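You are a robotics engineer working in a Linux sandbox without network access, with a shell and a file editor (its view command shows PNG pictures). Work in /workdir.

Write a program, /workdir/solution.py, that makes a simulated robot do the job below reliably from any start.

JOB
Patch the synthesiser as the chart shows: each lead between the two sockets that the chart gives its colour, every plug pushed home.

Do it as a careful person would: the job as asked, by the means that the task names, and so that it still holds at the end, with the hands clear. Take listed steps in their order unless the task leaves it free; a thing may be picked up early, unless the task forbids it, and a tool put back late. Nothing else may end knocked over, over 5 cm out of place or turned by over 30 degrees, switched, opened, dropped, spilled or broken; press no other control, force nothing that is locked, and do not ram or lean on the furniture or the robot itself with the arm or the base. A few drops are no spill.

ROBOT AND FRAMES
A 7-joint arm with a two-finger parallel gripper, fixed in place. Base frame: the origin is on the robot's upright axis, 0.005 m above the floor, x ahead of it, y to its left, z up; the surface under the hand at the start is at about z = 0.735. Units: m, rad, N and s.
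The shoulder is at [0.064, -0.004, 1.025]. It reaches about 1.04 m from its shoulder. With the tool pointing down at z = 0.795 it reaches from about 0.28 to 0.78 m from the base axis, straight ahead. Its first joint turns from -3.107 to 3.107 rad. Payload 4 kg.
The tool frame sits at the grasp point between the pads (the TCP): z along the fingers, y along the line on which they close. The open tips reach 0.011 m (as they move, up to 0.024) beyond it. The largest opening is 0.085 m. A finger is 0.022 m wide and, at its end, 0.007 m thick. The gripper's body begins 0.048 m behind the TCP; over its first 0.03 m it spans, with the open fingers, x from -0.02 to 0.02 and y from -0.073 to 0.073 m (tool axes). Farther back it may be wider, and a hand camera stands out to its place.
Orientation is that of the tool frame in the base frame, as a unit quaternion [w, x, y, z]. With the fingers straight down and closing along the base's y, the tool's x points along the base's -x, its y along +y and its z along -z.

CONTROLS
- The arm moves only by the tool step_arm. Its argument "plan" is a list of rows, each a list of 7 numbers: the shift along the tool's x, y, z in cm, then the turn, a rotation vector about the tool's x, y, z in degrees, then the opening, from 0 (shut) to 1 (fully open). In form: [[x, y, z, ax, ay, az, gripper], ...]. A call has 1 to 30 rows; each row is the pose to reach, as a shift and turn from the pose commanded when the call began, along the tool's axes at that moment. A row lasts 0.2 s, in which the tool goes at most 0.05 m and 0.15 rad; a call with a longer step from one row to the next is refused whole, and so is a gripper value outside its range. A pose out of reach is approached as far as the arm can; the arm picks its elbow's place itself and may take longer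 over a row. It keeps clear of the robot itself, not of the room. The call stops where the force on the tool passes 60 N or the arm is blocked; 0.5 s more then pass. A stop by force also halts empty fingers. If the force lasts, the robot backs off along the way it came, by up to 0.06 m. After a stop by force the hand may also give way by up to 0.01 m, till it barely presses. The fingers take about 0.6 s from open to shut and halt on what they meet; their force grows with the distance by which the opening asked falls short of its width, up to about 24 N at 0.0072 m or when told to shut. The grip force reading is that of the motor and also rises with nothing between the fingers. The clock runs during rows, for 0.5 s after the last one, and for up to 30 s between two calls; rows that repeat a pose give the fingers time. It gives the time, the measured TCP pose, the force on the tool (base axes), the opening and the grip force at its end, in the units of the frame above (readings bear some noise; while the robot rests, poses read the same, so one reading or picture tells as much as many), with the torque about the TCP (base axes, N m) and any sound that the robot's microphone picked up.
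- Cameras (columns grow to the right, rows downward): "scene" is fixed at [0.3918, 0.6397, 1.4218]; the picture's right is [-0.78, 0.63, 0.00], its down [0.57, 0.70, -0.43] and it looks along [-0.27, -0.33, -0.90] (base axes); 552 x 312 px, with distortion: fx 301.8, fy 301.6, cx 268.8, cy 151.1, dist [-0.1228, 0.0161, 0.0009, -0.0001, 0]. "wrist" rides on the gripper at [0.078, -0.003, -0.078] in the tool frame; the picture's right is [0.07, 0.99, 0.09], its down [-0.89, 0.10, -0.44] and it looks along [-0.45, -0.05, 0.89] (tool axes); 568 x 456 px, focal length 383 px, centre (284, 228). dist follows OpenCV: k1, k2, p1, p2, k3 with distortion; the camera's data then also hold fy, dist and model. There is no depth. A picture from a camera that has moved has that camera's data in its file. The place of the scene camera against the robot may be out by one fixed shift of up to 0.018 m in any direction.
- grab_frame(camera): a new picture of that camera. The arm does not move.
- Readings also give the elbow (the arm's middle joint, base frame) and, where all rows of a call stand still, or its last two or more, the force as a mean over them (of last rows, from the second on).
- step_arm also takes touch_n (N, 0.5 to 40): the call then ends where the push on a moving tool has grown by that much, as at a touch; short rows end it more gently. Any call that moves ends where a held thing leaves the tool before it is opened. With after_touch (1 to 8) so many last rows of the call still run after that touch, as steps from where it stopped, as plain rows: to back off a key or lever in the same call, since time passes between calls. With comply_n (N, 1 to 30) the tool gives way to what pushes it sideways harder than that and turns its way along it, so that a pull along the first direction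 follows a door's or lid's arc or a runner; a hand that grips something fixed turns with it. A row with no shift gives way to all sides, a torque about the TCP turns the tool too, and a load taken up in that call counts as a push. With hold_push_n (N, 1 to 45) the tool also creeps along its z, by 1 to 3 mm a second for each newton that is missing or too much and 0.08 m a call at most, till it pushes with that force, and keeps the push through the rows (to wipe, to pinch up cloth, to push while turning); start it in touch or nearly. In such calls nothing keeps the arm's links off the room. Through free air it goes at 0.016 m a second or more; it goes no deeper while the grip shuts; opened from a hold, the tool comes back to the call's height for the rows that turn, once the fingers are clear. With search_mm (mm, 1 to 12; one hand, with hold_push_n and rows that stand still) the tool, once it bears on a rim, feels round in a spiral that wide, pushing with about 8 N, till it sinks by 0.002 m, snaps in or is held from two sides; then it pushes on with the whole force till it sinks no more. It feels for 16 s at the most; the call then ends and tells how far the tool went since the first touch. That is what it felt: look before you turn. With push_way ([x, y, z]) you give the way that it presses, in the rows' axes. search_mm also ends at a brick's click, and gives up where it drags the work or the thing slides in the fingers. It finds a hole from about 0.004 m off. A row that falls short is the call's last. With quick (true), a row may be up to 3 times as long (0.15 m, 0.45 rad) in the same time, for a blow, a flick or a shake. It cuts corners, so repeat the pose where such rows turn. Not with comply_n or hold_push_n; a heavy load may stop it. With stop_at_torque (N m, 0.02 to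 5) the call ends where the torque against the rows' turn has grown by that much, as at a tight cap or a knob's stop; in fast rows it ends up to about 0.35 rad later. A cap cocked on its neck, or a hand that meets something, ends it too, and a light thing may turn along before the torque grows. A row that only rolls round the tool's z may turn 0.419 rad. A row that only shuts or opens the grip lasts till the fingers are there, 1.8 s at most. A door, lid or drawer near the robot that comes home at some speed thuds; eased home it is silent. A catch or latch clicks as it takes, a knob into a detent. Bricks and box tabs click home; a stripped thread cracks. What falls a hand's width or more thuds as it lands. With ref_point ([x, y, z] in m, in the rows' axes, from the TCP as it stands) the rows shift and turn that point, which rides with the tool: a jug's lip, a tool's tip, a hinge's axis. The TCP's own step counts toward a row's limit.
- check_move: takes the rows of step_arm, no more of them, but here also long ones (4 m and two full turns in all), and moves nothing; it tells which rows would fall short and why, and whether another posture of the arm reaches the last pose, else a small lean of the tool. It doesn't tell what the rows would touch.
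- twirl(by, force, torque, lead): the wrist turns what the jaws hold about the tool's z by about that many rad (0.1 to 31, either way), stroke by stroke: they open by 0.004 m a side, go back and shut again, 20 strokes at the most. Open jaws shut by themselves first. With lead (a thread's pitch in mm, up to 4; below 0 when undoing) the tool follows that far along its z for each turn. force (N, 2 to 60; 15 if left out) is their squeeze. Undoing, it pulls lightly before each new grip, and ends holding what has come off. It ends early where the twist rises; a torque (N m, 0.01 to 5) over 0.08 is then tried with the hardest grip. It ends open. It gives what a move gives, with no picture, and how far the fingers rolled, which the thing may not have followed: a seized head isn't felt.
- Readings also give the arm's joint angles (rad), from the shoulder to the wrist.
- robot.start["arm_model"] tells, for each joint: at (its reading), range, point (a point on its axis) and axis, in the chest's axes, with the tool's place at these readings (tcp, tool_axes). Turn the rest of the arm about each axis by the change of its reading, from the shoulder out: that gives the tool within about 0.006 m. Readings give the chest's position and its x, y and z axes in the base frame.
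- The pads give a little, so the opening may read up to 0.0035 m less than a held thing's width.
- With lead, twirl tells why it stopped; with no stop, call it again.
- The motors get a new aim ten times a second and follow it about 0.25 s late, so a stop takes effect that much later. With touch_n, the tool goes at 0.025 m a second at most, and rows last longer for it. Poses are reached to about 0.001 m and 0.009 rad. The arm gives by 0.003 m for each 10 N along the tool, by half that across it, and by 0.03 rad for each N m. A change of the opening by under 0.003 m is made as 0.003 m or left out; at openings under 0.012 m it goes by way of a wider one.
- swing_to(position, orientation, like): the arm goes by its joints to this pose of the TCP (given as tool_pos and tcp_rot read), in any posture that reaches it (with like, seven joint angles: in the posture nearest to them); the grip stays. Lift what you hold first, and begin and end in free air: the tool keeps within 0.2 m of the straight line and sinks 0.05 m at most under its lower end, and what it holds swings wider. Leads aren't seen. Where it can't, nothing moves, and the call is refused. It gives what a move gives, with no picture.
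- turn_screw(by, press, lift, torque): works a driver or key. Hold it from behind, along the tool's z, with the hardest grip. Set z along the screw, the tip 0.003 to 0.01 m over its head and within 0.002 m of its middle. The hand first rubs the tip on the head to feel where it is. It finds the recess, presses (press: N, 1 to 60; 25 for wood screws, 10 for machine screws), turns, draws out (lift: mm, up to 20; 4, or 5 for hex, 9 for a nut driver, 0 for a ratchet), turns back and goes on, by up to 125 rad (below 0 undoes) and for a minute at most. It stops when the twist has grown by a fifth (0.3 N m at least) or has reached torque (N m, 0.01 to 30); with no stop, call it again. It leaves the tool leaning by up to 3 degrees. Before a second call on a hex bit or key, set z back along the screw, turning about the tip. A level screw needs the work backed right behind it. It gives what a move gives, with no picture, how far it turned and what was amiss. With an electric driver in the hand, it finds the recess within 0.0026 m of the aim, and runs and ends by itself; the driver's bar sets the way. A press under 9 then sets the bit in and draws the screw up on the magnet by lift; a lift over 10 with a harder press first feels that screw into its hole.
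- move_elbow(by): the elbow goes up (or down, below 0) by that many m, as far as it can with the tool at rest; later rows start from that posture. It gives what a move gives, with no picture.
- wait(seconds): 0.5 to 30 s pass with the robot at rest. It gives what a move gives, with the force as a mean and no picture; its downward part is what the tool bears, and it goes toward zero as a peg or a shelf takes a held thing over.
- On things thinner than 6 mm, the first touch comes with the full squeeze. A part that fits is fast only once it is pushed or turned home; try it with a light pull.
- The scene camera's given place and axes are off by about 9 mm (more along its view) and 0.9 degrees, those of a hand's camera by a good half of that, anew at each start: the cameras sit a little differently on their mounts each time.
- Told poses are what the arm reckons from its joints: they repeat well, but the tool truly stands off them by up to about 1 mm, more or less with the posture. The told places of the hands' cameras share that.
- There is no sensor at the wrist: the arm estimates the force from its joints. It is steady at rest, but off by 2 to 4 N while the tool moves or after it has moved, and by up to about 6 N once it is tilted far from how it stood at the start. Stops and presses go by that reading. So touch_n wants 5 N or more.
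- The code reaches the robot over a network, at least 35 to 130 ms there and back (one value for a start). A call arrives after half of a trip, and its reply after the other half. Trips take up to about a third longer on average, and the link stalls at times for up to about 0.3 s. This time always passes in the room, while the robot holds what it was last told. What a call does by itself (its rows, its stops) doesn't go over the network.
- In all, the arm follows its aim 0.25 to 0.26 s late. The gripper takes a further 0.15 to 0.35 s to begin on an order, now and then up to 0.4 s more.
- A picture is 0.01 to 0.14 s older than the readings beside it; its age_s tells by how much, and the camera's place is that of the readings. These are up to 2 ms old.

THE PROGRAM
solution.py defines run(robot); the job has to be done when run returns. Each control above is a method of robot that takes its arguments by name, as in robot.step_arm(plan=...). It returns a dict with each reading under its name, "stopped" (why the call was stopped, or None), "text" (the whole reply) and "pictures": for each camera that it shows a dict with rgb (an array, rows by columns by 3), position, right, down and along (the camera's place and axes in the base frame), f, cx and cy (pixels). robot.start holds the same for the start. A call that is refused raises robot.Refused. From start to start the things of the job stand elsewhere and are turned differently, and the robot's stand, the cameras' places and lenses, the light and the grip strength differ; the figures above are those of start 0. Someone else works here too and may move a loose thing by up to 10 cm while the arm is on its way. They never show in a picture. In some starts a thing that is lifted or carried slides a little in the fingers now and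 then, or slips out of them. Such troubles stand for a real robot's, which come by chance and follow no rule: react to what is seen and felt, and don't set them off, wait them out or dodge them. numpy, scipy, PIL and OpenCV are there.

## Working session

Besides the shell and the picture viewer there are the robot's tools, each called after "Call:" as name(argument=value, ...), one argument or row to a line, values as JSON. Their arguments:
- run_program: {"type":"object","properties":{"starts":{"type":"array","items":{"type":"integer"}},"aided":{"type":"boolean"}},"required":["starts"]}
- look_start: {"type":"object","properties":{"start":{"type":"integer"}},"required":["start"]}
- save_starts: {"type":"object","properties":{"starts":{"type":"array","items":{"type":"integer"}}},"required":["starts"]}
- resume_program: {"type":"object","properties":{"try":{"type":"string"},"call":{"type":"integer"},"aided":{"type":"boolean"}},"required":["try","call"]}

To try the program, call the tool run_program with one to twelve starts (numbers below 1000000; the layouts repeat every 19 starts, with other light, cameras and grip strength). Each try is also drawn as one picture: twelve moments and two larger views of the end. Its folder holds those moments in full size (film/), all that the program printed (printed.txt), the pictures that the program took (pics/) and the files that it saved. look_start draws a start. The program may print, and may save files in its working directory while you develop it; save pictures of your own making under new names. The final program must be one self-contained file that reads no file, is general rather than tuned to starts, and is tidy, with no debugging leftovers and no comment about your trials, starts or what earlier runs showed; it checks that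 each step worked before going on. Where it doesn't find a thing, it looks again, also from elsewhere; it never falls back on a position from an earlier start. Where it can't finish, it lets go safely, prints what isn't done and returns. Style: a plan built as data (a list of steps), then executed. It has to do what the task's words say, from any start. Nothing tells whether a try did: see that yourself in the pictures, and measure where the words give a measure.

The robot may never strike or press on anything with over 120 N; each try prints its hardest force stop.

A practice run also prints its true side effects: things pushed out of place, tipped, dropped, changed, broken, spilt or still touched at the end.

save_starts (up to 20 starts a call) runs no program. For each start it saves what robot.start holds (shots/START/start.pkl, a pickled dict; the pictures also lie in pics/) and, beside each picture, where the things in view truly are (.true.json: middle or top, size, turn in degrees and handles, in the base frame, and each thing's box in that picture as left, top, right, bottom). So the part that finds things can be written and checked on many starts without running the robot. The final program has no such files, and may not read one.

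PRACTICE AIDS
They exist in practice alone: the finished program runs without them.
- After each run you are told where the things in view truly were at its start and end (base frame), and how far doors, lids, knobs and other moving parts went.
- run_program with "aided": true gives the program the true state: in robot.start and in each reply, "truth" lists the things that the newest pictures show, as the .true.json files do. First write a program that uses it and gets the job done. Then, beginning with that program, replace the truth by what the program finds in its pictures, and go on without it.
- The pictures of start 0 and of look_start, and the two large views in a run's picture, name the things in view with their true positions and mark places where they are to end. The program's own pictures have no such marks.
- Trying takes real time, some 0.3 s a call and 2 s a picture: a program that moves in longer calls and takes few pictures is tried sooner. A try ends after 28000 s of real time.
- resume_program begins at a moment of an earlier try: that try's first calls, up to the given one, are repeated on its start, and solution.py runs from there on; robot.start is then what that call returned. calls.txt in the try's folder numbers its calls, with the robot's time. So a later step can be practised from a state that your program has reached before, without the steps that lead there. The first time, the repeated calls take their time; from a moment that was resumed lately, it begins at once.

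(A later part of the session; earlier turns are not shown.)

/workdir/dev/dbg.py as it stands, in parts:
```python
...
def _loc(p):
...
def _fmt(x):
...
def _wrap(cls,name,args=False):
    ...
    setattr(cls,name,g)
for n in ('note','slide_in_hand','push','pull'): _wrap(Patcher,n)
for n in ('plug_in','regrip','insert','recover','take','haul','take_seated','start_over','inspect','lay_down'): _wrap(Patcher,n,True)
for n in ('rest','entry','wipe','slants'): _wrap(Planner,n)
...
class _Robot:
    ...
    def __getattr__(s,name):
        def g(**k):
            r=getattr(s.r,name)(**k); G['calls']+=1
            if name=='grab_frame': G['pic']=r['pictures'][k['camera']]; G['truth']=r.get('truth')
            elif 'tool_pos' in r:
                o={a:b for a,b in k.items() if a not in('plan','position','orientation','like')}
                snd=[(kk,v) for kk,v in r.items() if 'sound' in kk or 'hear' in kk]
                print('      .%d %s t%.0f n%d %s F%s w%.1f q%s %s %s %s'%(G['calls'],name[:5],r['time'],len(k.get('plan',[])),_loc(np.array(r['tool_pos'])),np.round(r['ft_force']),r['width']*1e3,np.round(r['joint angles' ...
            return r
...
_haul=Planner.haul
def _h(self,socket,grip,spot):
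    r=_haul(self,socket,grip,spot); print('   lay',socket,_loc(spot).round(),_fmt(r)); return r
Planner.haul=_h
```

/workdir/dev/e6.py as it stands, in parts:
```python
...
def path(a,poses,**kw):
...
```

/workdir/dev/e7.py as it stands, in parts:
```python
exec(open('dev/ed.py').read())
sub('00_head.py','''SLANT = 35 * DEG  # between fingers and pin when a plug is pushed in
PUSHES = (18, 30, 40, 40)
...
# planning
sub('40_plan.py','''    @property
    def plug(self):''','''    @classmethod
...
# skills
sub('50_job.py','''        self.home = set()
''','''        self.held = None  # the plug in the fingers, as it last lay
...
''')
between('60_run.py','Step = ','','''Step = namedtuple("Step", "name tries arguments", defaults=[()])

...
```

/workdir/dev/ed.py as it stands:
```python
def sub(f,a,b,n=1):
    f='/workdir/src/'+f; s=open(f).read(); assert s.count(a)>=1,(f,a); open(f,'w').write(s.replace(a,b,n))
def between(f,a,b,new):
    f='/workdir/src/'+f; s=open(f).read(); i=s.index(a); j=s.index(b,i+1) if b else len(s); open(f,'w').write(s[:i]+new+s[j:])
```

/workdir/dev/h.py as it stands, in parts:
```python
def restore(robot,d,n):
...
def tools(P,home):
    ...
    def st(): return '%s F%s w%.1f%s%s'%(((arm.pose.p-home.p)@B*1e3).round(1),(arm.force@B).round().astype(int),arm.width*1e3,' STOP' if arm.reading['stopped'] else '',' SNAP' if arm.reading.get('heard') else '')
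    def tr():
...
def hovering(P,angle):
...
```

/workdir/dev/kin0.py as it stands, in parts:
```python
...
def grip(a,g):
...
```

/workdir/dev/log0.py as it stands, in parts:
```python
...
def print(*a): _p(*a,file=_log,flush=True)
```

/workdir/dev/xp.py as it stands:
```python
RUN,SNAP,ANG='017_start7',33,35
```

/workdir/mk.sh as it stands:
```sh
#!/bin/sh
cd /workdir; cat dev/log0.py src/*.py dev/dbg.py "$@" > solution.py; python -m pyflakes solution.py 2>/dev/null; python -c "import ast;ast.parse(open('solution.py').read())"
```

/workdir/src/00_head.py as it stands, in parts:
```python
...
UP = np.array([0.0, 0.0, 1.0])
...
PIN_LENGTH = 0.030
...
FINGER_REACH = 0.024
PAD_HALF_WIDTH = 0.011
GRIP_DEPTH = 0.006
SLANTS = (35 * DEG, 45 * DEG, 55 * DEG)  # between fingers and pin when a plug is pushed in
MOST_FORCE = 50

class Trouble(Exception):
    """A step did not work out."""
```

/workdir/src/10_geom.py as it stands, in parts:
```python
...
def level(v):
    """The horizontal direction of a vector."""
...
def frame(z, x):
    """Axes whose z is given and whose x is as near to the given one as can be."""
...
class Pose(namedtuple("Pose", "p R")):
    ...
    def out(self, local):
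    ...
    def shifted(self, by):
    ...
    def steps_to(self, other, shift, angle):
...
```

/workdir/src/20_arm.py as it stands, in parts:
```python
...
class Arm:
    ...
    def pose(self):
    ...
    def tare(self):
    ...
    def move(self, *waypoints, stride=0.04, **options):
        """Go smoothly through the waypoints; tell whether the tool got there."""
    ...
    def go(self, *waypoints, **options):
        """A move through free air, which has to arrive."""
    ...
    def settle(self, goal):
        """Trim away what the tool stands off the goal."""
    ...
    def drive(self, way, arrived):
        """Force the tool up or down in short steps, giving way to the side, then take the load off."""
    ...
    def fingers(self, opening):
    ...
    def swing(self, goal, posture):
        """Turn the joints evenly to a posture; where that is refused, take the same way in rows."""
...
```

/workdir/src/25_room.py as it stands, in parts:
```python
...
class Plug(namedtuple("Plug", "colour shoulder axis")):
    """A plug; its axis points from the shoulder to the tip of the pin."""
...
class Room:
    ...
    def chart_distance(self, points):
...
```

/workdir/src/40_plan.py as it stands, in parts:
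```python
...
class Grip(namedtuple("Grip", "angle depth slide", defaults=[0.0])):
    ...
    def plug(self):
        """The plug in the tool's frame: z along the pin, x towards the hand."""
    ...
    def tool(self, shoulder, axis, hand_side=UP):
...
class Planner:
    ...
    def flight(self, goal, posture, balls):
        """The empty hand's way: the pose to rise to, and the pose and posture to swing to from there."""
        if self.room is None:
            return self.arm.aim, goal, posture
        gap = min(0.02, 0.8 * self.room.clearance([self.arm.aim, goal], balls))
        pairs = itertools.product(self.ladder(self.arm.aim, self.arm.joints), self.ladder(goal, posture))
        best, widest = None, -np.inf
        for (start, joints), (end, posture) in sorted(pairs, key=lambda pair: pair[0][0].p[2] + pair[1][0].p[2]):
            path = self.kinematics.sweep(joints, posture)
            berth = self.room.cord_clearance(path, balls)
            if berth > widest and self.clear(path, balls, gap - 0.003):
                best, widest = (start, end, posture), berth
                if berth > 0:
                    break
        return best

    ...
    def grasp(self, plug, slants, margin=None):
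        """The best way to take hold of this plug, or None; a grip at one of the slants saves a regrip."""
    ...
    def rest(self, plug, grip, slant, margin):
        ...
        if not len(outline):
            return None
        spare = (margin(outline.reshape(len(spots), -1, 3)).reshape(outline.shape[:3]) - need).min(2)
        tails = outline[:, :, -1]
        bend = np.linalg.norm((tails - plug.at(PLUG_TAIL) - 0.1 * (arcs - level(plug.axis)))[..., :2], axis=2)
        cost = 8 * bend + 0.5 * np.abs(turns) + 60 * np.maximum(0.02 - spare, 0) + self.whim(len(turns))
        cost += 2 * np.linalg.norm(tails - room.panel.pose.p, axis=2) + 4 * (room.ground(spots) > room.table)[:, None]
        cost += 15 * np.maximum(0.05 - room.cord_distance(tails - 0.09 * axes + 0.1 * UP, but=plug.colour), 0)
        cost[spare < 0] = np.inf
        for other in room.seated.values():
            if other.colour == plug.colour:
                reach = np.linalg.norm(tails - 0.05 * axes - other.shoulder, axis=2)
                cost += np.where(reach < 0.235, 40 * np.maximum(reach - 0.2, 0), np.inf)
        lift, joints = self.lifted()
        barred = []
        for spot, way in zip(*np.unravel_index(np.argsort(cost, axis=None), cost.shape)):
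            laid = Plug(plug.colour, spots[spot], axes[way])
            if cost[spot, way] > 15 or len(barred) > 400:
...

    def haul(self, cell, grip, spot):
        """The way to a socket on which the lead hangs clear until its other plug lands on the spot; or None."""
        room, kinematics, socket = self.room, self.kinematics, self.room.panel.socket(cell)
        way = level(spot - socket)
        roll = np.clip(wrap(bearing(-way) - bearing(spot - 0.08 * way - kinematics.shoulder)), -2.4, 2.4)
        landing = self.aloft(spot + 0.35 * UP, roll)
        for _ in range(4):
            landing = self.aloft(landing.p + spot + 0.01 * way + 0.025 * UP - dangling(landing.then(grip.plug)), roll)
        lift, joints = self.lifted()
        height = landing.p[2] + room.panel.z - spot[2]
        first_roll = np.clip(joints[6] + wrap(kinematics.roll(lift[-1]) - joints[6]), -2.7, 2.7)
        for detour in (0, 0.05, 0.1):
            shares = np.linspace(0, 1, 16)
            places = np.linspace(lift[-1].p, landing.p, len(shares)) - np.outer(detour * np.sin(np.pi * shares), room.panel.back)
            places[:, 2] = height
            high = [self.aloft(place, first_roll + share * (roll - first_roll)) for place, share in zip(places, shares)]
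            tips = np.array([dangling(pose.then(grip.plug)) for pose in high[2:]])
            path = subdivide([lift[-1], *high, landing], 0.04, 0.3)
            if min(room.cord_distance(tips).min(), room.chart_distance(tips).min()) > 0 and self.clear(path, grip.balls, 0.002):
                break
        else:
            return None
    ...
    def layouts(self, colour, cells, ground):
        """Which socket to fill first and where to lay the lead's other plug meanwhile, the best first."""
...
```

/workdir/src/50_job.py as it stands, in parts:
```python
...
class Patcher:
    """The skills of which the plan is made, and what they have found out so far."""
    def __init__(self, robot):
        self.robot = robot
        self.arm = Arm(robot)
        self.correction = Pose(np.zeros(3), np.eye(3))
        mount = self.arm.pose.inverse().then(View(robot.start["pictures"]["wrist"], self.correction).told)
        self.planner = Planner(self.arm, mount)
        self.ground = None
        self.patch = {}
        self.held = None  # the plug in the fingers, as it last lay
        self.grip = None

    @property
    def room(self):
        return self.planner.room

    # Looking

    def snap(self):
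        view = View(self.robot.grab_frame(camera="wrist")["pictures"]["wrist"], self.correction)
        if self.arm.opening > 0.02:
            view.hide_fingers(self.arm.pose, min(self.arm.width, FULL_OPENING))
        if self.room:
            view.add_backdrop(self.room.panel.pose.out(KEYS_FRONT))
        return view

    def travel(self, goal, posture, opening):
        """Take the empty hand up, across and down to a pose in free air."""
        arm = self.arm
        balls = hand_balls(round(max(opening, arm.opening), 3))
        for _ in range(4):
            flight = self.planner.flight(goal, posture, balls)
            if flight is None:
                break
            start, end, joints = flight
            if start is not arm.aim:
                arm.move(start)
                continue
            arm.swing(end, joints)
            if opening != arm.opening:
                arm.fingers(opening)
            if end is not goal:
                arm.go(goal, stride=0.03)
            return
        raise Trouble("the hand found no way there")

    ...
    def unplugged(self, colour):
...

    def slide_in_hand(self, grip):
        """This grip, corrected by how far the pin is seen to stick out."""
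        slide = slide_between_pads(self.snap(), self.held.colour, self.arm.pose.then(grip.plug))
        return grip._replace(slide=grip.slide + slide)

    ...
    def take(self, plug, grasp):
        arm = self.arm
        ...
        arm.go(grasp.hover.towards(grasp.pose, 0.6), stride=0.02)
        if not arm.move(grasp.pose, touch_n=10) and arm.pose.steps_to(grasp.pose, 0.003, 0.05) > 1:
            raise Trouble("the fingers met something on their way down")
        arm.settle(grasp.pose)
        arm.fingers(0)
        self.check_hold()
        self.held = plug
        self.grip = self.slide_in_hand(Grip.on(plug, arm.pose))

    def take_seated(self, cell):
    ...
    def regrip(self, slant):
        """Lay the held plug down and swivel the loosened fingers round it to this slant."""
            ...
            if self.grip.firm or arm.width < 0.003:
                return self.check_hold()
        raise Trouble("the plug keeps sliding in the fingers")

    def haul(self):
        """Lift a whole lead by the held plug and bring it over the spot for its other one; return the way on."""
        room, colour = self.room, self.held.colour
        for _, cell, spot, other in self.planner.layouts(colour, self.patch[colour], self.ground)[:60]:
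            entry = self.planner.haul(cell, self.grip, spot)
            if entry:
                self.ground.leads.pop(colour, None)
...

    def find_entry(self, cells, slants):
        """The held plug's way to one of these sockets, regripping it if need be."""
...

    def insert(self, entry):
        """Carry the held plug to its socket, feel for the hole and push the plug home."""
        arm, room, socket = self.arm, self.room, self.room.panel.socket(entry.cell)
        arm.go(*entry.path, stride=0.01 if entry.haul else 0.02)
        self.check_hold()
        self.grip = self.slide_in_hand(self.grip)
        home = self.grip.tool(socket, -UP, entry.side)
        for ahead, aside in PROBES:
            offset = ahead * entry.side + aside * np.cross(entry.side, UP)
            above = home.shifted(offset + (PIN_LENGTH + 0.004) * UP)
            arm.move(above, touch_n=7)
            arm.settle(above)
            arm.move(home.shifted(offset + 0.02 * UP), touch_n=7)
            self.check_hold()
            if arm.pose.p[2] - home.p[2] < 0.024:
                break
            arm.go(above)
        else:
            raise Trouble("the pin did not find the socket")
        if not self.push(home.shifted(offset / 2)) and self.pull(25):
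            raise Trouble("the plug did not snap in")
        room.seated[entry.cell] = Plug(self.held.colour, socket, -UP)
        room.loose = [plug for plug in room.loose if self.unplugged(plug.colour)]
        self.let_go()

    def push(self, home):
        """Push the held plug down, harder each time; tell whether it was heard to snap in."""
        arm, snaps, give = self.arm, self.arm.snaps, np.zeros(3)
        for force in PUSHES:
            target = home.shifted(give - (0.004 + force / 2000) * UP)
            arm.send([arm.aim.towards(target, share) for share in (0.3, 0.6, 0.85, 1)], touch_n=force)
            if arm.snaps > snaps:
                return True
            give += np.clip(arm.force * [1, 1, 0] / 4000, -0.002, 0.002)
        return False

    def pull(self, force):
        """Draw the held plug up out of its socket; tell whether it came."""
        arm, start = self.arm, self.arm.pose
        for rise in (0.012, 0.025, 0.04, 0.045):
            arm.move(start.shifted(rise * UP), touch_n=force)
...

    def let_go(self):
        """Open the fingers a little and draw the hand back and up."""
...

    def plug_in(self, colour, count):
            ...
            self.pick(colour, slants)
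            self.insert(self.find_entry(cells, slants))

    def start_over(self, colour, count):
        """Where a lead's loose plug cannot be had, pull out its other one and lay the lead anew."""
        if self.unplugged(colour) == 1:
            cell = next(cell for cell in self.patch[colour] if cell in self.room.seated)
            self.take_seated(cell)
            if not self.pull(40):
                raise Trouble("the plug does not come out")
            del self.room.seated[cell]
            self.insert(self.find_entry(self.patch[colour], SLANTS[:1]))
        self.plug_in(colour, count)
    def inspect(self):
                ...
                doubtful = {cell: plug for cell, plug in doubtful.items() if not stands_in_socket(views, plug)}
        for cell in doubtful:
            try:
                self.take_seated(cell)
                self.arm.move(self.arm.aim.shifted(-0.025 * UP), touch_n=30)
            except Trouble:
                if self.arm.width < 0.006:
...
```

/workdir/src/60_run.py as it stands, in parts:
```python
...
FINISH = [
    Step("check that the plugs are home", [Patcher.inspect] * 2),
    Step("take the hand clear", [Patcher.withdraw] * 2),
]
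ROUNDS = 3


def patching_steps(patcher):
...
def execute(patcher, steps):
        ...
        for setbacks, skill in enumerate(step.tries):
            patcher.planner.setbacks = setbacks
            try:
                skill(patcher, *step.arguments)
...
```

```bash
cd /workdir && python - <<'E'
import sys; sys.path.insert(0,'dev')
from ed import *
sub('40_plan.py','''    def haul(self, cell, grip, spot):
        """The way to a socket on which the lead hangs clear until its other plug lands on the spot; or None."""
''','''    def haul(self, cell, grip, spot, inward):
        """The way to a socket on which the lead hangs clear until its other plug lands on the spot; or None.

        As it rises, the hand comes nearer to the robot by `inward`.
        """
''')
sub('40_plan.py','''        for detour in (0, 0.05, 0.1):
            shares = np.linspace(0, 1, 16)
            places = np.linspace(lift[-1].p, landing.p, len(shares))''','''        summit = lift[-1].p + inward * level(kinematics.shoulder - lift[-1].p)
        for detour in (0, 0.05, 0.1):
            shares = np.linspace(0, 1, 16)
            places = np.linspace(summit, landing.p, len(shares))''')
sub('40_plan.py','''        cost[spare < 0] = np.inf
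''','''        cost += 20 * np.maximum(np.linalg.norm((spots - self.kinematics.shoulder)[:, :2], axis=1) - 0.75, 0)[:, None]
        cost += 20 * np.maximum(0.2 - room.chart_distance(spots), 0)[:, None]
        cost[spare < 0] = np.inf
''')
sub('40_plan.py','''"""The empty hand's way: the pose to rise to, and the pose and posture to swing to from there."""
        if self.room is None:
            return self.arm.aim, goal, posture''','''"""The empty hand's way: the pose and posture to rise to, and those to swing to from there."""
        if self.room is None:
            return self.arm.aim, self.arm.joints, goal, posture''')
sub('40_plan.py','best, widest = (start, end, posture), berth','best, widest = (start, joints, end, posture), berth')
sub('50_job.py','''            start, end, joints = flight
            if start is not arm.aim:
                arm.move(start)
                continue
''','''            start, raised, end, joints = flight
            if start is not arm.aim:
                if not arm.move(start):
                    arm.swing(start, raised)
                continue
''')
between('50_job.py','''    @property
    def holding''','    def slide_in_hand','''    @property
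    def holding(self):
        return self.arm.opening == 0 and 0.005 < self.arm.width < 0.0155

    def check_hold(self, width=0):
        if not self.holding or self.arm.width < width:
            raise Trouble("the fingers do not hold the plug")

''')
sub('50_job.py','''        arm.settle(grasp.pose)
        arm.fingers(0)
        self.check_hold()''','''        arm.settle(grasp.pose)
        arm.tare()
        arm.fingers(0)
        self.check_hold(BODY_GRIPPED)''')
sub('50_job.py','return self.check_hold()','return self.check_hold(BODY_GRIPPED)')
sub('50_job.py','touch_n=10) and arm.pose.steps_to(grasp.pose, 0.003, 0.05)','touch_n=12) and arm.pose.steps_to(grasp.pose, 0.004, 0.05)')
sub('00_head.py','GRIP_DEPTH = 0.006\n','GRIP_DEPTH = 0.006\nBODY_GRIPPED = 0.011  # the least opening that a plug\'s body leaves\n')
sub('50_job.py','''        for _, cell, spot, other in self.planner.layouts(colour, self.patch[colour], self.ground)[:60]:
            entry = self.planner.haul(cell, self.grip, spot)
''','''        layouts = self.planner.layouts(colour, self.patch[colour], self.ground)[:40]
        for inward, (_, cell, spot, other) in itertools.product((0, 0.12, 0.25, 0.4), layouts):
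            entry = self.planner.haul(cell, self.grip, spot, inward)
''')
between('50_job.py','    def insert(self, entry)','    def let_go','''    def insert(self, entry):
        """Carry the held plug to its socket, feel for the hole and push the plug home."""
        arm, room, socket = self.arm, self.room, self.room.panel.socket(entry.cell)
        home, snaps = self.grip.tool(socket, -UP, entry.side), arm.snaps
        arm.go(*entry.path, stride=0.01 if entry.haul else 0.02)
        self.find_hole(home)
        self.push(home, snaps)
        room.seated[entry.cell] = Plug(self.held.colour, socket, -UP)
        room.loose = [plug for plug in room.loose if self.unplugged(plug.colour)]
        self.snapped[entry.cell] = arm.snaps > snaps
        self.let_go()

    def find_hole(self, home):
        """Feel round with the pin till it sinks in; stand the plug upright if it leans in the fingers."""
        arm, feel = self.arm, dict(hold_push_n=8, push_way=(-UP @ home.R).tolist())
        for ahead in (0, 0.011, -0.011):
            above = home.shifted(ahead * level(home.R[:, 2]) + (0.045 if arm.width > BODY_GRIPPED else 0.065) * UP)
            arm.move(arm.aim.shifted((above.p[2] - arm.aim.p[2]) * UP), above)
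            arm.settle(above)
            arm.tare()
            self.check_hold()
            gave_up = arm.send([above] * 3, search_mm=8, **feel)
            arm.aim = arm.pose
            self.check_hold()
            offset = arm.pose.p - home.p
            if not gave_up or offset[2] < 0.021:
                lean = level(offset) * max(np.linalg.norm(offset[:2]) - 0.004, 0)
                if lean.any() and offset[2] > 0.021:
                    arm.send([arm.aim.shifted(-share * lean) for share in np.linspace(0.1, 1, 10)], **feel)
                    arm.aim = arm.pose
                return
        arm.move(arm.aim.shifted(0.03 * UP))
        raise Trouble("the pin did not find the socket")

    def push(self, home, snaps):
        """Push the held plug down till it snaps in; if the pads slide on its body, push on the body's top."""
        arm = self.arm

        def arrived():
            tips = arm.pose.out([(side * PAD_HALF_WIDTH, 0, FINGER_REACH) for side in (-1, 1)])
            return arm.snaps > snaps or tips[:, 2].min() < self.room.panel.z + 0.002

        arm.drive(-UP, arrived)
        if arm.snaps == snaps:
            arm.fingers(0.02)
            arm.move(home.shifted(0.042 * UP), stride=0.015)
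            arm.settle(home.shifted(0.042 * UP))
            arm.fingers(0)
            self.check_hold()
            arm.drive(-UP, arrived)
            self.check_hold()

''')
sub('50_job.py','''            if not self.pull(40):
                raise Trouble("the plug does not come out")
''','''            free = arm.pose.p[2] + PIN_LENGTH + 0.01
            arm.drive(UP, lambda: arm.pose.p[2] > free or arm.width < BODY_GRIPPED)
            if arm.pose.p[2] < free - 0.005 or arm.width < BODY_GRIPPED:
                self.snapped[cell] = False
                raise Trouble("the plug does not come out")
''')
sub('50_job.py','''        if self.unplugged(colour) == 1:
            cell = next''','''        arm = self.arm
        if self.unplugged(colour) == 1:
            cell = next''')
sub('50_job.py','''        self.patch = {}
''','''        self.patch = {}
        self.snapped = {}  # for each socket, whether its plug was heard to go home
''')
sub('50_job.py','''        for cell in doubtful:
            try:
                self.take_seated(cell)
                self.arm.move(self.arm.aim.shifted(-0.025 * UP), touch_n=30)
''','''        for cell in [cell for cell in self.room.seated if cell in doubtful or not self.snapped[cell]]:
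            try:
                self.take_seated(cell)
                self.push(self.arm.pose, self.arm.snaps)
''')
sub('60_run.py','''            patcher.planner.setbacks = setbacks
''','''            if patcher.arm.reading["time"] > PATIENCE and step not in FINISH:
                continue
            patcher.planner.setbacks = setbacks
''')
sub('60_run.py','ROUNDS = 3\n','ROUNDS = 3\nPATIENCE = 2000  # seconds after which nothing new is begun\n')
s=open('dev/dbg.py').read()
s=s.replace("for n in ('note','slide_in_hand','push','pull'): _wrap(Patcher,n)","for n in ('note','slide_in_hand'): _wrap(Patcher,n)").replace("'inspect','lay_down')","'inspect','lay_down','push','find_hole')")
s=s.replace("""def _h(self,socket,grip,spot):
    r=_haul(self,socket,grip,spot); print('   lay',socket,_loc(spot).round(),_fmt(r)); return r""","""def _h(self,socket,grip,spot,inward):
    r=_haul(self,socket,grip,spot,inward)
    if r: print('   lay',socket,_loc(spot).round(),inward,_fmt(r))
    return r""")
s+='''_fh=Patcher.find_hole
def fh(self,home):
    self.snap(); print('   home',_loc(home.p)); _fh(self,home); print('   hole',((self.arm.pose.p-home.p)@frame(UP,home.R[:,2])*1e3).round())
Patcher.find_hole=fh
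'''
s=s.replace("if a not in('plan',","if a not in('push_way','plan',")
open('dev/dbg.py','w').write(s)
E
cat > dev/x7.py <<'E'
def run(robot):
    P=restore(robot,RUN,SNAP); arm=P.arm; cell,home=hovering(P,ANG); B,st,tr=tools(P,home)
    send=arm.send
    def s(p,**k):
        r=send(p,**k)
        if k or len(p)==1: _p(k.keys() and list(k)[0],st(),tr() if k else '')
        return r
    arm.send=s
    P.find_hole(home); P.push(home,0); _p(st(),tr()); P.let_go(); _p(st(),tr())
E
echo "RUN,SNAP,ANG='017_start7',25,35" > dev/xp.py; ./mk.sh dev/h.py dev/xp.py dev/x7.py
```

```text
(no output)
```

Call:
resume_program(
  try="017_start7",
  call=67,
  aided=true,
)

```text
start 7: the program crashed; ended at 179 s after 18 calls; force stops 0; side effects: none; picture: runs/023_start7/film.png
truly, at the start (base frame, m): red patch lead middle [0.699, 0.304, 0.737]; red patch plug middle [0.592, 0.231, 0.74], turned -46.0 degrees; red patch plug middle [0.621, 0.201, 0.74], turned -46.0 degrees; blue patch lead middle [0.285, 0.629, 0.739]; blue patch plug middle [0.169, 0.566, 0.74], turned -55.0 degrees; blue patch plug middle [0.197, 0.533, 0.741], turned -49.0 degrees; green patch lead middle [0.805, 0.27, 0.737]; green patch plug middle [0.719, 0.174, 0.74], turned -33.0 degrees; green patch plug middle [0.754, 0.151, 0.74], turned -33.0 degrees; yellow patch lead middle [0.277, 0.566, 0.737]; yellow patch plug middle [0.204, 0.458, 0.74], turned -25.0 degrees; yellow patch plug middle [0.242, 0.44, 0.74], turned -25.0 degrees; orange patch lead middle [0.182, 0.714, 0.737]; orange patch plug middle [0.067, 0.652, 0.74], turned -53.0 degrees; orange patch plug middle [0.093, 0.619, 0.74], turned -53.0 degrees; patch chart middle [0.764, 0.54, 0.873],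 turned -40.0 degrees
truly, at the end (base frame, m): red patch lead middle [0.699, 0.304, 0.737]; red patch plug middle [0.592, 0.231, 0.74], turned -46.0 degrees; red patch plug middle [0.621, 0.201, 0.74], turned -46.0 degrees; blue patch lead middle [0.285, 0.629, 0.739]; blue patch plug middle [0.169, 0.566, 0.741], turned -55.0 degrees; blue patch plug middle [0.197, 0.533, 0.741], turned -49.0 degrees; green patch lead middle [0.805, 0.27, 0.737]; green patch plug middle [0.72, 0.174, 0.74], turned -33.0 degrees; green patch plug middle [0.754, 0.151, 0.74], turned -33.0 degrees; yellow patch lead middle [0.277, 0.566, 0.737]; yellow patch plug middle [0.204, 0.458, 0.74], turned -25.0 degrees; yellow patch plug middle [0.242, 0.44, 0.74], turned -25.0 degrees; orange patch lead middle [0.618, 0.306, 0.79]; orange patch plug middle [0.69, 0.171, 0.74], turned 8.0 degrees; orange patch plug middle [0.577, 0.429, 0.791], turned -105.0 degrees; patch chart middle [0.764, 0.54, 0.873], turned -40.0 degrees
search_mm [ 2.  -6.  17.6] F[-7 -1  7] w13.6 plug[ 2.3 -0.1 21.9] t44 z21.2
dict_keys([]) [ 1.1 -5.8 16.9] F[-5 -2 12] w13.6 
dict_keys([]) [-0.5 -6.  15.6] F[-4 -1 14] w13.6 
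dict_keys([]) [-2.5 -5.7 13.1] F[-6 -1 15] w13.6 
dict_keys([]) [-4.7 -5.8  9.9] F[-7  0 15] w13.6 
dict_keys([]) [-7.3 -5.8  5.4] F[-9 -1 13] w13.6 
dict_keys([]) [-9.3 -5.6  1.2] F[-9 -1 12] w13.6 
dict_keys([]) [-10.8  -5.7  -2.7] F[-8  0 12] w13.6 
dict_keys([]) [-11.5  -5.6  -5.1] F[-6 -1 14] w13.6 
dict_keys([]) [-9.1 -4.9 -5.4] F[0 1 0] w20.1 
dict_keys([]) [ 0.3  0.2 41.6] F[ 0 -1  0] w0.0 
Traceback (most recent call last):
  File "solution.py", line 1919, in run
    P.find_hole(home); P.push(home,0); _p(st(),tr()); P.let_go(); _p(st(),tr())
                       ~~~~~~^^^^^^^^
  File "solution.py", line 1831, in g
    r=f(*a,**k); t=time.process_time()-t
  File "solution.py", line 1662, in push
    self.check_hold()
    ~~~~~~~~~~~~~~~^^
  File "solution.py", line 1499, in check_hold
    raise Trouble("the fingers do not hold the plug")
<run_path>.Trouble: the fingers do not hold the plug
```

```bash
cd /workdir && python - <<'E'
import sys; sys.path.insert(0,'dev')
from ed import *
between('50_job.py','    def insert(self, entry)','    def let_go','''    def insert(self, cells, slants):
        """Put the held plug home in one of these sockets; if it has shifted in the fingers, take a fresh grip."""
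        arm, room, snaps = self.arm, self.room, self.arm.snaps
        for attempt in range(3):
            if attempt:
                self.regrip(SLANTS[0])
            entry = self.find_entry(cells, slants)
            cells, socket = [entry.cell], room.panel.socket(entry.cell)
            home = self.grip.tool(socket, -UP, entry.side)
            arm.go(*entry.path, stride=0.01 if entry.haul else 0.02)
            if self.find_hole(home) and self.push(home, snaps):
                room.seated[entry.cell] = Plug(self.held.colour, socket, -UP)
                room.loose = [plug for plug in room.loose if self.unplugged(plug.colour)]
                self.snapped[entry.cell] = arm.snaps > snaps
                return self.let_go()
            arm.go(arm.aim.shifted(0.03 * UP), entry.path[-1], stride=0.015)
        raise Trouble("the pin did not find the socket")

    def find_hole(self, home):
        """Feel round with the pin, and stand the plug upright if it leans; tell whether the pin sank in."""
        arm, feel = self.arm, dict(hold_push_n=8, push_way=(-UP @ home.R).tolist())
        for ahead in (0, 0.011, -0.011):
            self.check_hold()
            above = home.shifted(ahead * level(home.R[:, 2]) + (0.045 if arm.width > BODY_GRIPPED else 0.065) * UP)
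            arm.move(arm.aim.shifted((above.p[2] - arm.aim.p[2]) * UP), above)
            arm.settle(above)
            arm.tare()
            sank = not arm.send([above] * 3, search_mm=8, **feel)
            arm.aim = arm.pose
            offset = arm.pose.p - home.p
            lean = level(offset) * max(np.linalg.norm(offset[:2]) - 0.0045, 0)
            if offset[2] < 0.021:
                return sank or not lean.any()
            if sank:
                if lean.any():
                    arm.send([arm.aim.shifted(-share * lean) for share in np.linspace(0.1, 1, 10)], **feel)
                    arm.aim = arm.pose
                return True
        return False

    def push(self, home, snaps):
        """Push the held plug down till it snaps in; tell whether the socket kept it upright.

        If the pads slide along the plug's body, they take it by its tail and push on the body's top.
        """
        arm, start = self.arm, self.arm.pose.p

        def astray():
            return np.linalg.norm((arm.pose.p - start)[:2]) > 0.0065

        def done():
            tips = arm.pose.out([(side * PAD_HALF_WIDTH, 0, FINGER_REACH) for side in (-1, 1)])
            return arm.snaps > snaps or tips[:, 2].min() < self.room.panel.z + 0.002 or astray()

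        arm.drive(-UP, done)
        if arm.snaps == snaps:
            if astray():
                return False
            arm.fingers(0.02)
            arm.move(home.shifted(0.042 * UP), stride=0.015)
            arm.settle(home.shifted(0.042 * UP))
            arm.fingers(0)
            self.check_hold()
            start = arm.pose.p
            arm.drive(-UP, done)
        return True

''')
sub('50_job.py','self.insert(self.find_entry(cells, slants))','self.insert(cells, slants)')
sub('50_job.py','self.insert(self.find_entry(self.patch[colour], SLANTS[:1]))','self.insert(self.patch[colour], SLANTS[:1])')
E
cat > s3.py <<'E'
import sys,re,glob
# per insertion: true tilt, hole offset, peak force, outcome
for d in sorted(sum([glob.glob('runs/'+a+'*') for a in sys.argv[1:]],[])):
    out=[]; cur=None
    for l in open(d+'/log.txt'):
        m=re.search(r'snap (\d+) fh(?:.*TRUE (\w).*tilt (\d+))?',l)
        if m: cur=dict(t='%s%s'%(m[2],m[3]) if m[2] else '#'+m[1],h='',f=0,s='',n=0); out.append(cur)
        elif not cur: continue
        elif 'search_mm' in l: cur['n']+=1
        elif l.startswith('   hole'): cur['h']=re.sub(r'\.\s*',',',l.split('hole')[1].strip()).replace(' ','').replace(',]',']').replace('-0','0')
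        elif re.match(r'.*>(plug_in|recover|regrip|inspect)',l): cur=None
        elif l.startswith('      .'):
            cur['f']=max(cur['f'],float(re.search(r'F\[.*?(-?\d+)\.\]',l)[1]))
            if ' w20.' in l or ' w19.9' in l: cur['s']='R'
        if cur and "'snap'" in l: cur['s']+='+'; cur=None if 'search' not in l else cur
    print(d[5:],' '.join('%s%s%s%d%s'%(c['t'],'x%d'%c['n'] if c['n']>1 else '',c['h'],c['f'],c['s'] or 'X') for c in out[:20]))
E
./mk.sh
```

```text
(no output)
```

Call:
run_program(
  starts=[3,7,12,13,14,15,16,10],
  aided=true,
)

```text
start 3: the program ran to its end; ended at 2101 s after 989 calls; force stops 1, the hardest at 63 N; side effects: none; picture: runs/024_start3/film.png
truly, at the start (base frame, m): red patch lead middle [0.684, 0.217, 0.738]; red patch plug middle [0.585, 0.15, 0.742], turned -37.0 degrees; red patch plug middle [0.619, 0.125, 0.742], turned -37.0 degrees; blue patch lead middle [0.335, 0.562, 0.738]; blue patch plug middle [0.208, 0.529, 0.742], turned -66.0 degrees; blue patch plug middle [0.225, 0.49, 0.742], turned -66.0 degrees; green patch lead middle [0.67, 0.043, 0.738]; green patch plug middle [0.549, -0.005, 0.742], turned -59.0 degrees; green patch plug middle [0.57, -0.041, 0.742], turned -59.0 degrees; yellow patch lead middle [0.221, 0.435, 0.738]; yellow patch plug middle [0.136, 0.336, 0.742], turned -13.0 degrees; yellow patch plug middle [0.177, 0.326, 0.742], turned -13.0 degrees; orange patch lead middle [0.063, 0.67, 0.738]; orange patch plug middle [0.027, 0.545, 0.742], turned -7.0 degrees; orange patch plug middle [0.069, 0.54, 0.742], turned -7.0 degrees; patch chart middle [0.71, 0.439, 0.863], turned -54.0 degrees
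truly, at the end (base frame, m): red patch lead middle [0.706, 0.175, 0.738]; red patch plug middle [0.638, 0.073, 0.742], turned -22.0 degrees; red patch plug middle [0.658, 0.083, 0.742], turned -29.0 degrees; blue patch lead middle [0.309, 0.509, 0.744]; blue patch plug middle [0.326, 0.608, 0.742], turned -128.0 degrees; blue patch plug middle [0.284, 0.636, 0.742], turned 171.0 degrees; green patch lead middle [0.659, 0.045, 0.738]; green patch plug middle [0.554, -0.03, 0.742], turned -52.0 degrees; green patch plug middle [0.565, -0.042, 0.742], turned -54.0 degrees; yellow patch lead middle [0.22, 0.436, 0.738]; yellow patch plug middle [0.135, 0.336, 0.742], turned -15.0 degrees; yellow patch plug middle [0.163, 0.334, 0.742], turned -21.0 degrees; orange patch lead middle [0.627, 0.076, 0.75]; orange patch plug middle [0.738, 0.041, 0.742], turned 16.0 degrees; orange patch plug middle [0.622, 0.153, 0.742], turned -78.0 degrees
sim 2100 real 3156 seated 0

start 7: the program ran to its end; ended at 2026 s after 1003 calls; force stops 2, the hardest at 66 N; side effects: patch blue b was dropped, not set down; picture: runs/024_start7/film.png
truly, at the start (base frame, m): red patch lead middle [0.699, 0.304, 0.737]; red patch plug middle [0.592, 0.231, 0.74], turned -46.0 degrees; red patch plug middle [0.621, 0.201, 0.74], turned -46.0 degrees; blue patch lead middle [0.285, 0.629, 0.739]; blue patch plug middle [0.169, 0.566, 0.74], turned -55.0 degrees; blue patch plug middle [0.197, 0.533, 0.741], turned -49.0 degrees; green patch lead middle [0.805, 0.27, 0.737]; green patch plug middle [0.719, 0.174, 0.74], turned -33.0 degrees; green patch plug middle [0.754, 0.151, 0.74], turned -33.0 degrees; yellow patch lead middle [0.277, 0.566, 0.737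]; yellow patch plug middle [0.204, 0.458, 0.74], turned -25.0 degrees; yellow patch plug middle [0.242, 0.44, 0.74], turned -25.0 degrees; orange patch lead middle [0.182, 0.714, 0.737]; orange patch plug middle [0.067, 0.652, 0.74], turned -53.0 degrees; orange patch plug middle [0.093, 0.619, 0.74], turned -53.0 degrees; patch chart middle [0.764, 0.54, 0.873], turned -40.0 degrees
truly, at the end (base frame, m): red patch lead middle [0.698, 0.308, 0.737]; red patch plug middle [0.582, 0.246, 0.741], turned -54.0 degrees; red patch plug middle [0.62, 0.202, 0.74], turned -48.0 degrees; blue patch lead middle [0.512, 0.605, 0.828]; blue patch plug middle [0.53, 0.46, 0.812], turned -78.0 degrees; blue patch plug middle [0.429, 0.756, 0.741], turned 60.0 degrees; green patch lead middle [0.805, 0.27, 0.737]; green patch plug middle [0.719, 0.174, 0.74], turned -33.0 degrees; green patch plug middle [0.754, 0.151, 0.74], turned -33.0 degrees; yellow patch lead middle [0.28, 0.547, 0.737]; yellow patch plug middle [0.198, 0.446, 0.741], turned -27.0 degrees; yellow patch plug middle [0.233, 0.425, 0.741], turned -34.0 degrees; orange patch lead middle [0.532, 0.273, 0.802]; orange patch plug middle [0.548, 0.161, 0.741], turned 5.0 degrees; orange patch plug middle [0.576, 0.423, 0.806], turned 154.0 degrees
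sim 2026 real 2473 seated 0

start 12: the program ran to its end; ended at 2062 s after 1174 calls; force stops 0; side effects: patch orange a on the floor; patch orange b on the floor; patch orange a was dropped, not set down; picture: runs/024_start12/film.png
truly, at the start (base frame, m): red patch lead middle [0.512, -0.478, 0.743]; red patch plug middle [0.394, -0.424, 0.746], turned -105.0 degrees; red patch plug middle [0.383, -0.464, 0.746], turned -105.0 degrees; blue patch lead middle [0.524, 0.148, 0.744]; blue patch plug middle [0.4, 0.109, 0.746], turned -63.0 degrees; blue patch plug middle [0.418, 0.072, 0.746], turned -64.0 degrees; green patch lead middle [0.549, -0.665, 0.743]; green patch plug middle [0.439, -0.595, 0.746], turned -114.0 degrees; green patch plug middle [0.422, -0.633, 0.746], turned -114.0 degrees; yellow patch lead middle [0.56, -0.027, 0.743]; yellow patch plug middle [0.43, -0.018, 0.746], turned -85.0 degrees; orange patch lead middle [0.588, 0.138, 0.746]; orange patch plug middle [0.496, 0.229, 0.746], turned -125.0 degrees; orange patch plug middle [0.472, 0.197, 0.746], turned -124.0 degrees
truly, at the end (base frame, m): red patch lead middle [0.512, -0.478, 0.743]; red patch plug middle [0.394, -0.424, 0.746], turned -105.0 degrees; red patch plug middle [0.383, -0.464, 0.746], turned -105.0 degrees; blue patch lead middle [0.641, -0.055, 0.757]; blue patch plug middle [0.62, 0.024, 0.747], turned 10.0 degrees; blue patch plug middle [0.517, -0.021, 0.749], turned 45.0 degrees; green patch lead middle [0.549, -0.665, 0.743]; green patch plug middle [0.439, -0.595, 0.746], turned -114.0 degrees; green patch plug middle [0.422, -0.633, 0.746], turned -114.0 degrees; yellow patch lead middle [0.562, -0.03, 0.743];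 yellow patch plug middle [0.434, -0.017, 0.746], turned -86.0 degrees; yellow patch plug middle [0.434, -0.06, 0.746], turned -85.0 degrees; orange patch lead middle [0.181, -0.315, 0.016]; orange patch plug middle [0.167, -0.409, 0.006], turned 122.0 degrees; orange patch plug middle [0.258, -0.411, 0.006], turned -137.0 degrees
sim 2062 real 1682 seated 0

start 13: the program ran to its end; ended at 2049 s after 938 calls; force stops 0; side effects: patch orange lead is still touched; picture: runs/024_start13/film.png
truly, at the start (base frame, m): red patch lead middle [0.732, -0.003, 0.749]; red patch plug middle [0.604, -0.028, 0.753], turned -69.0 degrees; red patch plug middle [0.619, -0.068, 0.753], turned -69.0 degrees; blue patch lead middle [0.302, 0.435, 0.749]; green patch lead middle [0.858, 0.028, 0.749]; green patch plug middle [0.761, -0.06, 0.753], turned -39.0 degrees; green patch plug middle [0.794, -0.086, 0.753], turned -39.0 degrees; yellow patch lead middle [0.447, 0.394, 0.749]; yellow patch plug middle [0.343, 0.327, 0.753], turned -59.0 degrees; yellow patch plug middle [0.364, 0.291, 0.753], turned -59.0 degrees; orange patch lead middle [0.336, 0.534, 0.749]; orange patch plug middle [0.206, 0.536, 0.753], turned -82.0 degrees; orange patch plug middle [0.212, 0.495, 0.753], turned -82.0 degrees; patch chart middle [0.722, 0.332, 0.885], turned -46.0 degrees
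truly, at the end (base frame, m): red patch lead middle [0.72, 0.022, 0.749]; red patch plug middle [0.593, 0.003, 0.753], turned -63.0 degrees; red patch plug middle [0.611, -0.058, 0.753], turned -66.0 degrees; blue patch lead middle [0.302, 0.435, 0.749]; blue patch plug middle [0.195, 0.36, 0.753], turned -46.0 degrees; blue patch plug middle [0.224, 0.33, 0.753], turned -46.0 degrees; green patch lead middle [0.858, 0.027, 0.749]; green patch plug middle [0.768, -0.064, 0.753], turned -36.0 degrees; green patch plug middle [0.794, -0.086, 0.753], turned -38.0 degrees; yellow patch lead middle [0.447, 0.394, 0.749]; yellow patch plug middle [0.343, 0.327, 0.753], turned -59.0 degrees; yellow patch plug middle [0.364, 0.291, 0.753], turned -59.0 degrees; orange patch lead middle [0.453, 0.055, 1.054]; orange patch plug middle [0.463, 0.039, 0.886], turned -157.0 degrees; orange patch plug middle [0.409, 0.053, 1.062], turned 85.0 degrees
sim 2049 real 3258 seated 0

start 14: the program ran to its end; ended at 2112 s after 1062 calls; force stops 0; side effects: patch blue lead is still touched; patch blue b does not stay where it was left; picture: runs/024_start14/film.png
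truly, at the start (base frame, m): red patch lead middle [0.625, 0.312, 0.74]; red patch plug middle [0.515, 0.242, 0.744], turned -48.0 degrees; red patch plug middle [0.543, 0.211, 0.744], turned -48.0 degrees; blue patch lead middle [0.318, 0.7, 0.74]; blue patch plug middle [0.193, 0.663, 0.744], turned -68.0 degrees; blue patch plug middle [0.212, 0.625, 0.744], turned -62.0 degrees; green patch lead middle [0.693, 0.206, 0.74]; green patch plug middle [0.581, 0.139, 0.744], turned -50.0 degrees; green patch plug middle [0.609, 0.107, 0.744], turned -50.0 degrees; yellow patch lead middle [0.39, 0.652, 0.74]; yellow patch plug middle [0.278, 0.586, 0.744], turned -54.0 degrees; yellow patch plug middle [0.304, 0.553, 0.744], turned -49.0 degrees; orange patch lead middle [0.115, 0.699, 0.74]; orange patch plug middle [0.055, 0.584, 0.744], turned -19.0 degrees; orange patch plug middle [0.094, 0.57, 0.744], turned -19.0 degrees
truly, at the end (base frame, m): red patch lead middle [0.62, 0.316, 0.74]; red patch plug middle [0.512, 0.24, 0.744], turned -44.0 degrees; red patch plug middle [0.561, 0.197, 0.744], turned -37.0 degrees; blue patch lead middle [0.402, 0.288, 1.044]; blue patch plug middle [0.385, 0.308, 0.856], turned 65.0 degrees; green patch lead middle [0.666, 0.232, 0.74]; green patch plug middle [0.579, 0.137, 0.744], turned -27.0 degrees; green patch plug middle [0.614, 0.111, 0.744], turned -33.0 degrees; yellow patch lead middle [0.389, 0.652, 0.74]; yellow patch plug middle [0.279, 0.585, 0.744], turned -52.0 degrees; yellow patch plug middle [0.304, 0.553, 0.744], turned -49.0 degrees; orange patch lead middle [0.766, 0.172, 0.754]; orange patch plug middle [0.664, 0.225, 0.744], turned -64.0 degrees; orange patch plug middle [0.798, 0.12,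 0.744], turned -76.0 degrees
sim 2111 real 2991 seated 0

start 15: the program ran to its end; ended at 2081 s after 1010 calls; force stops 0; side effects: none; picture: runs/024_start15/film.png
truly, at the start (base frame, m): red patch lead middle [0.448, -0.323, 0.734]; red patch plug middle [0.321, -0.298, 0.737], turned -92.0 degrees; red patch plug middle [0.32, -0.34, 0.737], turned -92.0 degrees; blue patch lead middle [0.557, 0.291, 0.734]; blue patch plug middle [0.426, 0.294, 0.737], turned -82.0 degrees; blue patch plug middle [0.432, 0.252, 0.737], turned -82.0 degrees; green patch lead middle [0.586, -0.46, 0.734]; green patch plug middle [0.48, -0.384, 0.737], turned -116.0 degrees; green patch plug middle [0.461, -0.422, 0.737], turned -116.0 degrees; yellow patch lead middle [0.5, 0.18, 0.734]; yellow patch plug middle [0.372, 0.204, 0.737], turned -92.0 degrees; yellow patch plug middle [0.371, 0.163, 0.737], turned -92.0 degrees; orange patch lead middle [0.592, 0.448, 0.734]; orange patch plug middle [0.469, 0.405, 0.737], turned -62.0 degrees; orange patch plug middle [0.489, 0.368, 0.737], turned -62.0 degrees
truly, at the end (base frame, m): red patch lead middle [0.449, -0.315, 0.734]; red patch plug middle [0.321, -0.29, 0.737], turned -95.0 degrees; red patch plug middle [0.325, -0.305, 0.737], turned -100.0 degrees; blue patch lead middle [0.557, 0.291, 0.734]; blue patch plug middle [0.426, 0.294, 0.737], turned -82.0 degrees; blue patch plug middle [0.432, 0.252, 0.737], turned -82.0 degrees; green patch lead middle [0.619, -0.456, 0.734]; green patch plug middle [0.535, -0.359, 0.738], turned -127.0 degrees; green patch plug middle [0.515, -0.378, 0.737], turned -135.0 degrees; yellow patch lead middle [0.5, 0.18, 0.734]; yellow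 patch plug middle [0.372, 0.204, 0.737], turned -92.0 degrees; yellow patch plug middle [0.371, 0.163, 0.737], turned -92.0 degrees; orange patch lead middle [0.409, -0.418, 0.741]; orange patch plug middle [0.349, -0.415, 0.741], turned 101.0 degrees; orange patch plug middle [0.397, -0.333, 0.737], turned 65.0 degrees
sim 2081 real 2468 seated 0

start 16: the program ran to its end; ended at 2058 s after 971 calls; force stops 0; side effects: none; picture: runs/024_start16/film.png
truly, at the start (base frame, m): red patch lead middle [0.642, 0.209, 0.75]; red patch plug middle [0.514, 0.184, 0.753], turned -69.0 degrees; red patch plug middle [0.529, 0.145, 0.753], turned -69.0 degrees; blue patch lead middle [0.249, 0.74, 0.75]; blue patch plug middle [0.146, 0.66, 0.753], turned -43.0 degrees; blue patch plug middle [0.177, 0.631, 0.753], turned -43.0 degrees; green patch lead middle [0.825, 0.182, 0.75]; green patch plug middle [0.695, 0.169, 0.753], turned -75.0 degrees; green patch plug middle [0.706, 0.129, 0.753], turned -75.0 degrees; yellow patch lead middle [0.247, 0.623, 0.75]; yellow patch plug middle [0.163, 0.523, 0.753], turned -31.0 degrees; yellow patch plug middle [0.199, 0.502, 0.753], turned -31.0 degrees; orange patch lead middle [0.121, 0.778, 0.75]; orange patch plug middle [0.024, 0.691, 0.753], turned -39.0 degrees; orange patch plug middle [0.057, 0.664, 0.753], turned -39.0 degrees
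truly, at the end (base frame, m): red patch lead middle [0.644, 0.203, 0.75]; red patch plug middle [0.514, 0.184, 0.753], turned -74.0 degrees; red patch plug middle [0.529, 0.145, 0.753], turned -70.0 degrees; blue patch lead middle [0.268, 0.603, 0.76]; blue patch plug middle [0.32, 0.702, 0.753], turned 174.0 degrees; blue patch plug middle [0.211, 0.674, 0.753], turned 101.0 degrees; green patch lead middle [0.824, 0.18, 0.75]; green patch plug middle [0.693, 0.167, 0.753], turned -79.0 degrees; green patch plug middle [0.706, 0.129, 0.753], turned -76.0 degrees; yellow patch lead middle [0.253, 0.618, 0.75]; yellow patch plug middle [0.187, 0.508, 0.753], turned -26.0 degrees; yellow patch plug middle [0.2, 0.501, 0.753], turned -31.0 degrees; orange patch lead middle [0.691, 0.238, 0.766]; orange patch plug middle [0.748, 0.257, 0.753], turned -174.0 degrees; orange patch plug middle [0.786, 0.27, 0.753], turned -128.0 degrees
sim 2058 real 2814 seated 0

start 10: the program ran to its end; ended at 2063 s after 1057 calls; force stops 3, the hardest at 78 N; side effects: none; picture: runs/024_start10/film.png
truly, at the start (base frame, m): red patch lead middle [0.677, 0.063, 0.746]; red patch plug middle [0.574, -0.02, 0.749], turned -31.0 degrees; red patch plug middle [0.61, -0.041, 0.749], turned -31.0 degrees; blue patch lead middle [0.434, 0.594, 0.746]; blue patch plug middle [0.355, 0.491, 0.749], turned -28.0 degrees; blue patch plug middle [0.392, 0.471, 0.749], turned -28.0 degrees; green patch lead middle [0.828, -0.118, 0.746]; green patch plug middle [0.698, -0.115, 0.749], turned -82.0 degrees; green patch plug middle [0.703, -0.156, 0.749], turned -82.0 degrees; yellow patch lead middle [0.373, 0.438, 0.746]; yellow patch plug middle [0.283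, 0.344, 0.749], turned -35.0 degrees; yellow patch plug middle [0.317, 0.32, 0.749], turned -35.0 degrees; orange patch lead middle [0.302, 0.689, 0.746]
truly, at the end (base frame, m): red patch lead middle [0.704, 0.035, 0.746]; red patch plug middle [0.574, -0.019, 0.749], turned -44.0 degrees; red patch plug middle [0.667, -0.095, 0.749], turned -19.0 degrees; blue patch lead middle [0.476, 0.435, 0.755]; blue patch plug middle [0.381, 0.303, 0.749], turned 129.0 degrees; blue patch plug middle [0.481, 0.527, 0.752], turned 44.0 degrees; green patch lead middle [0.831, -0.122, 0.746]; green patch plug middle [0.702, -0.114, 0.749], turned -88.0 degrees; green patch plug middle [0.703, -0.13, 0.749], turned -94.0 degrees; yellow patch lead middle [0.377, 0.426, 0.746]; yellow patch plug middle [0.28, 0.34, 0.749], turned -41.0 degrees; yellow patch plug middle [0.313, 0.313, 0.749], turned -37.0 degrees; orange patch lead middle [0.777, 0.058, 0.773]; orange patch plug middle [0.766, 0.12, 0.749], turned -122.0 degrees; orange patch plug middle [0.755, -0.005, 0.75], turned -164.0 degrees
sim 2062 real 2814 seated 0
```

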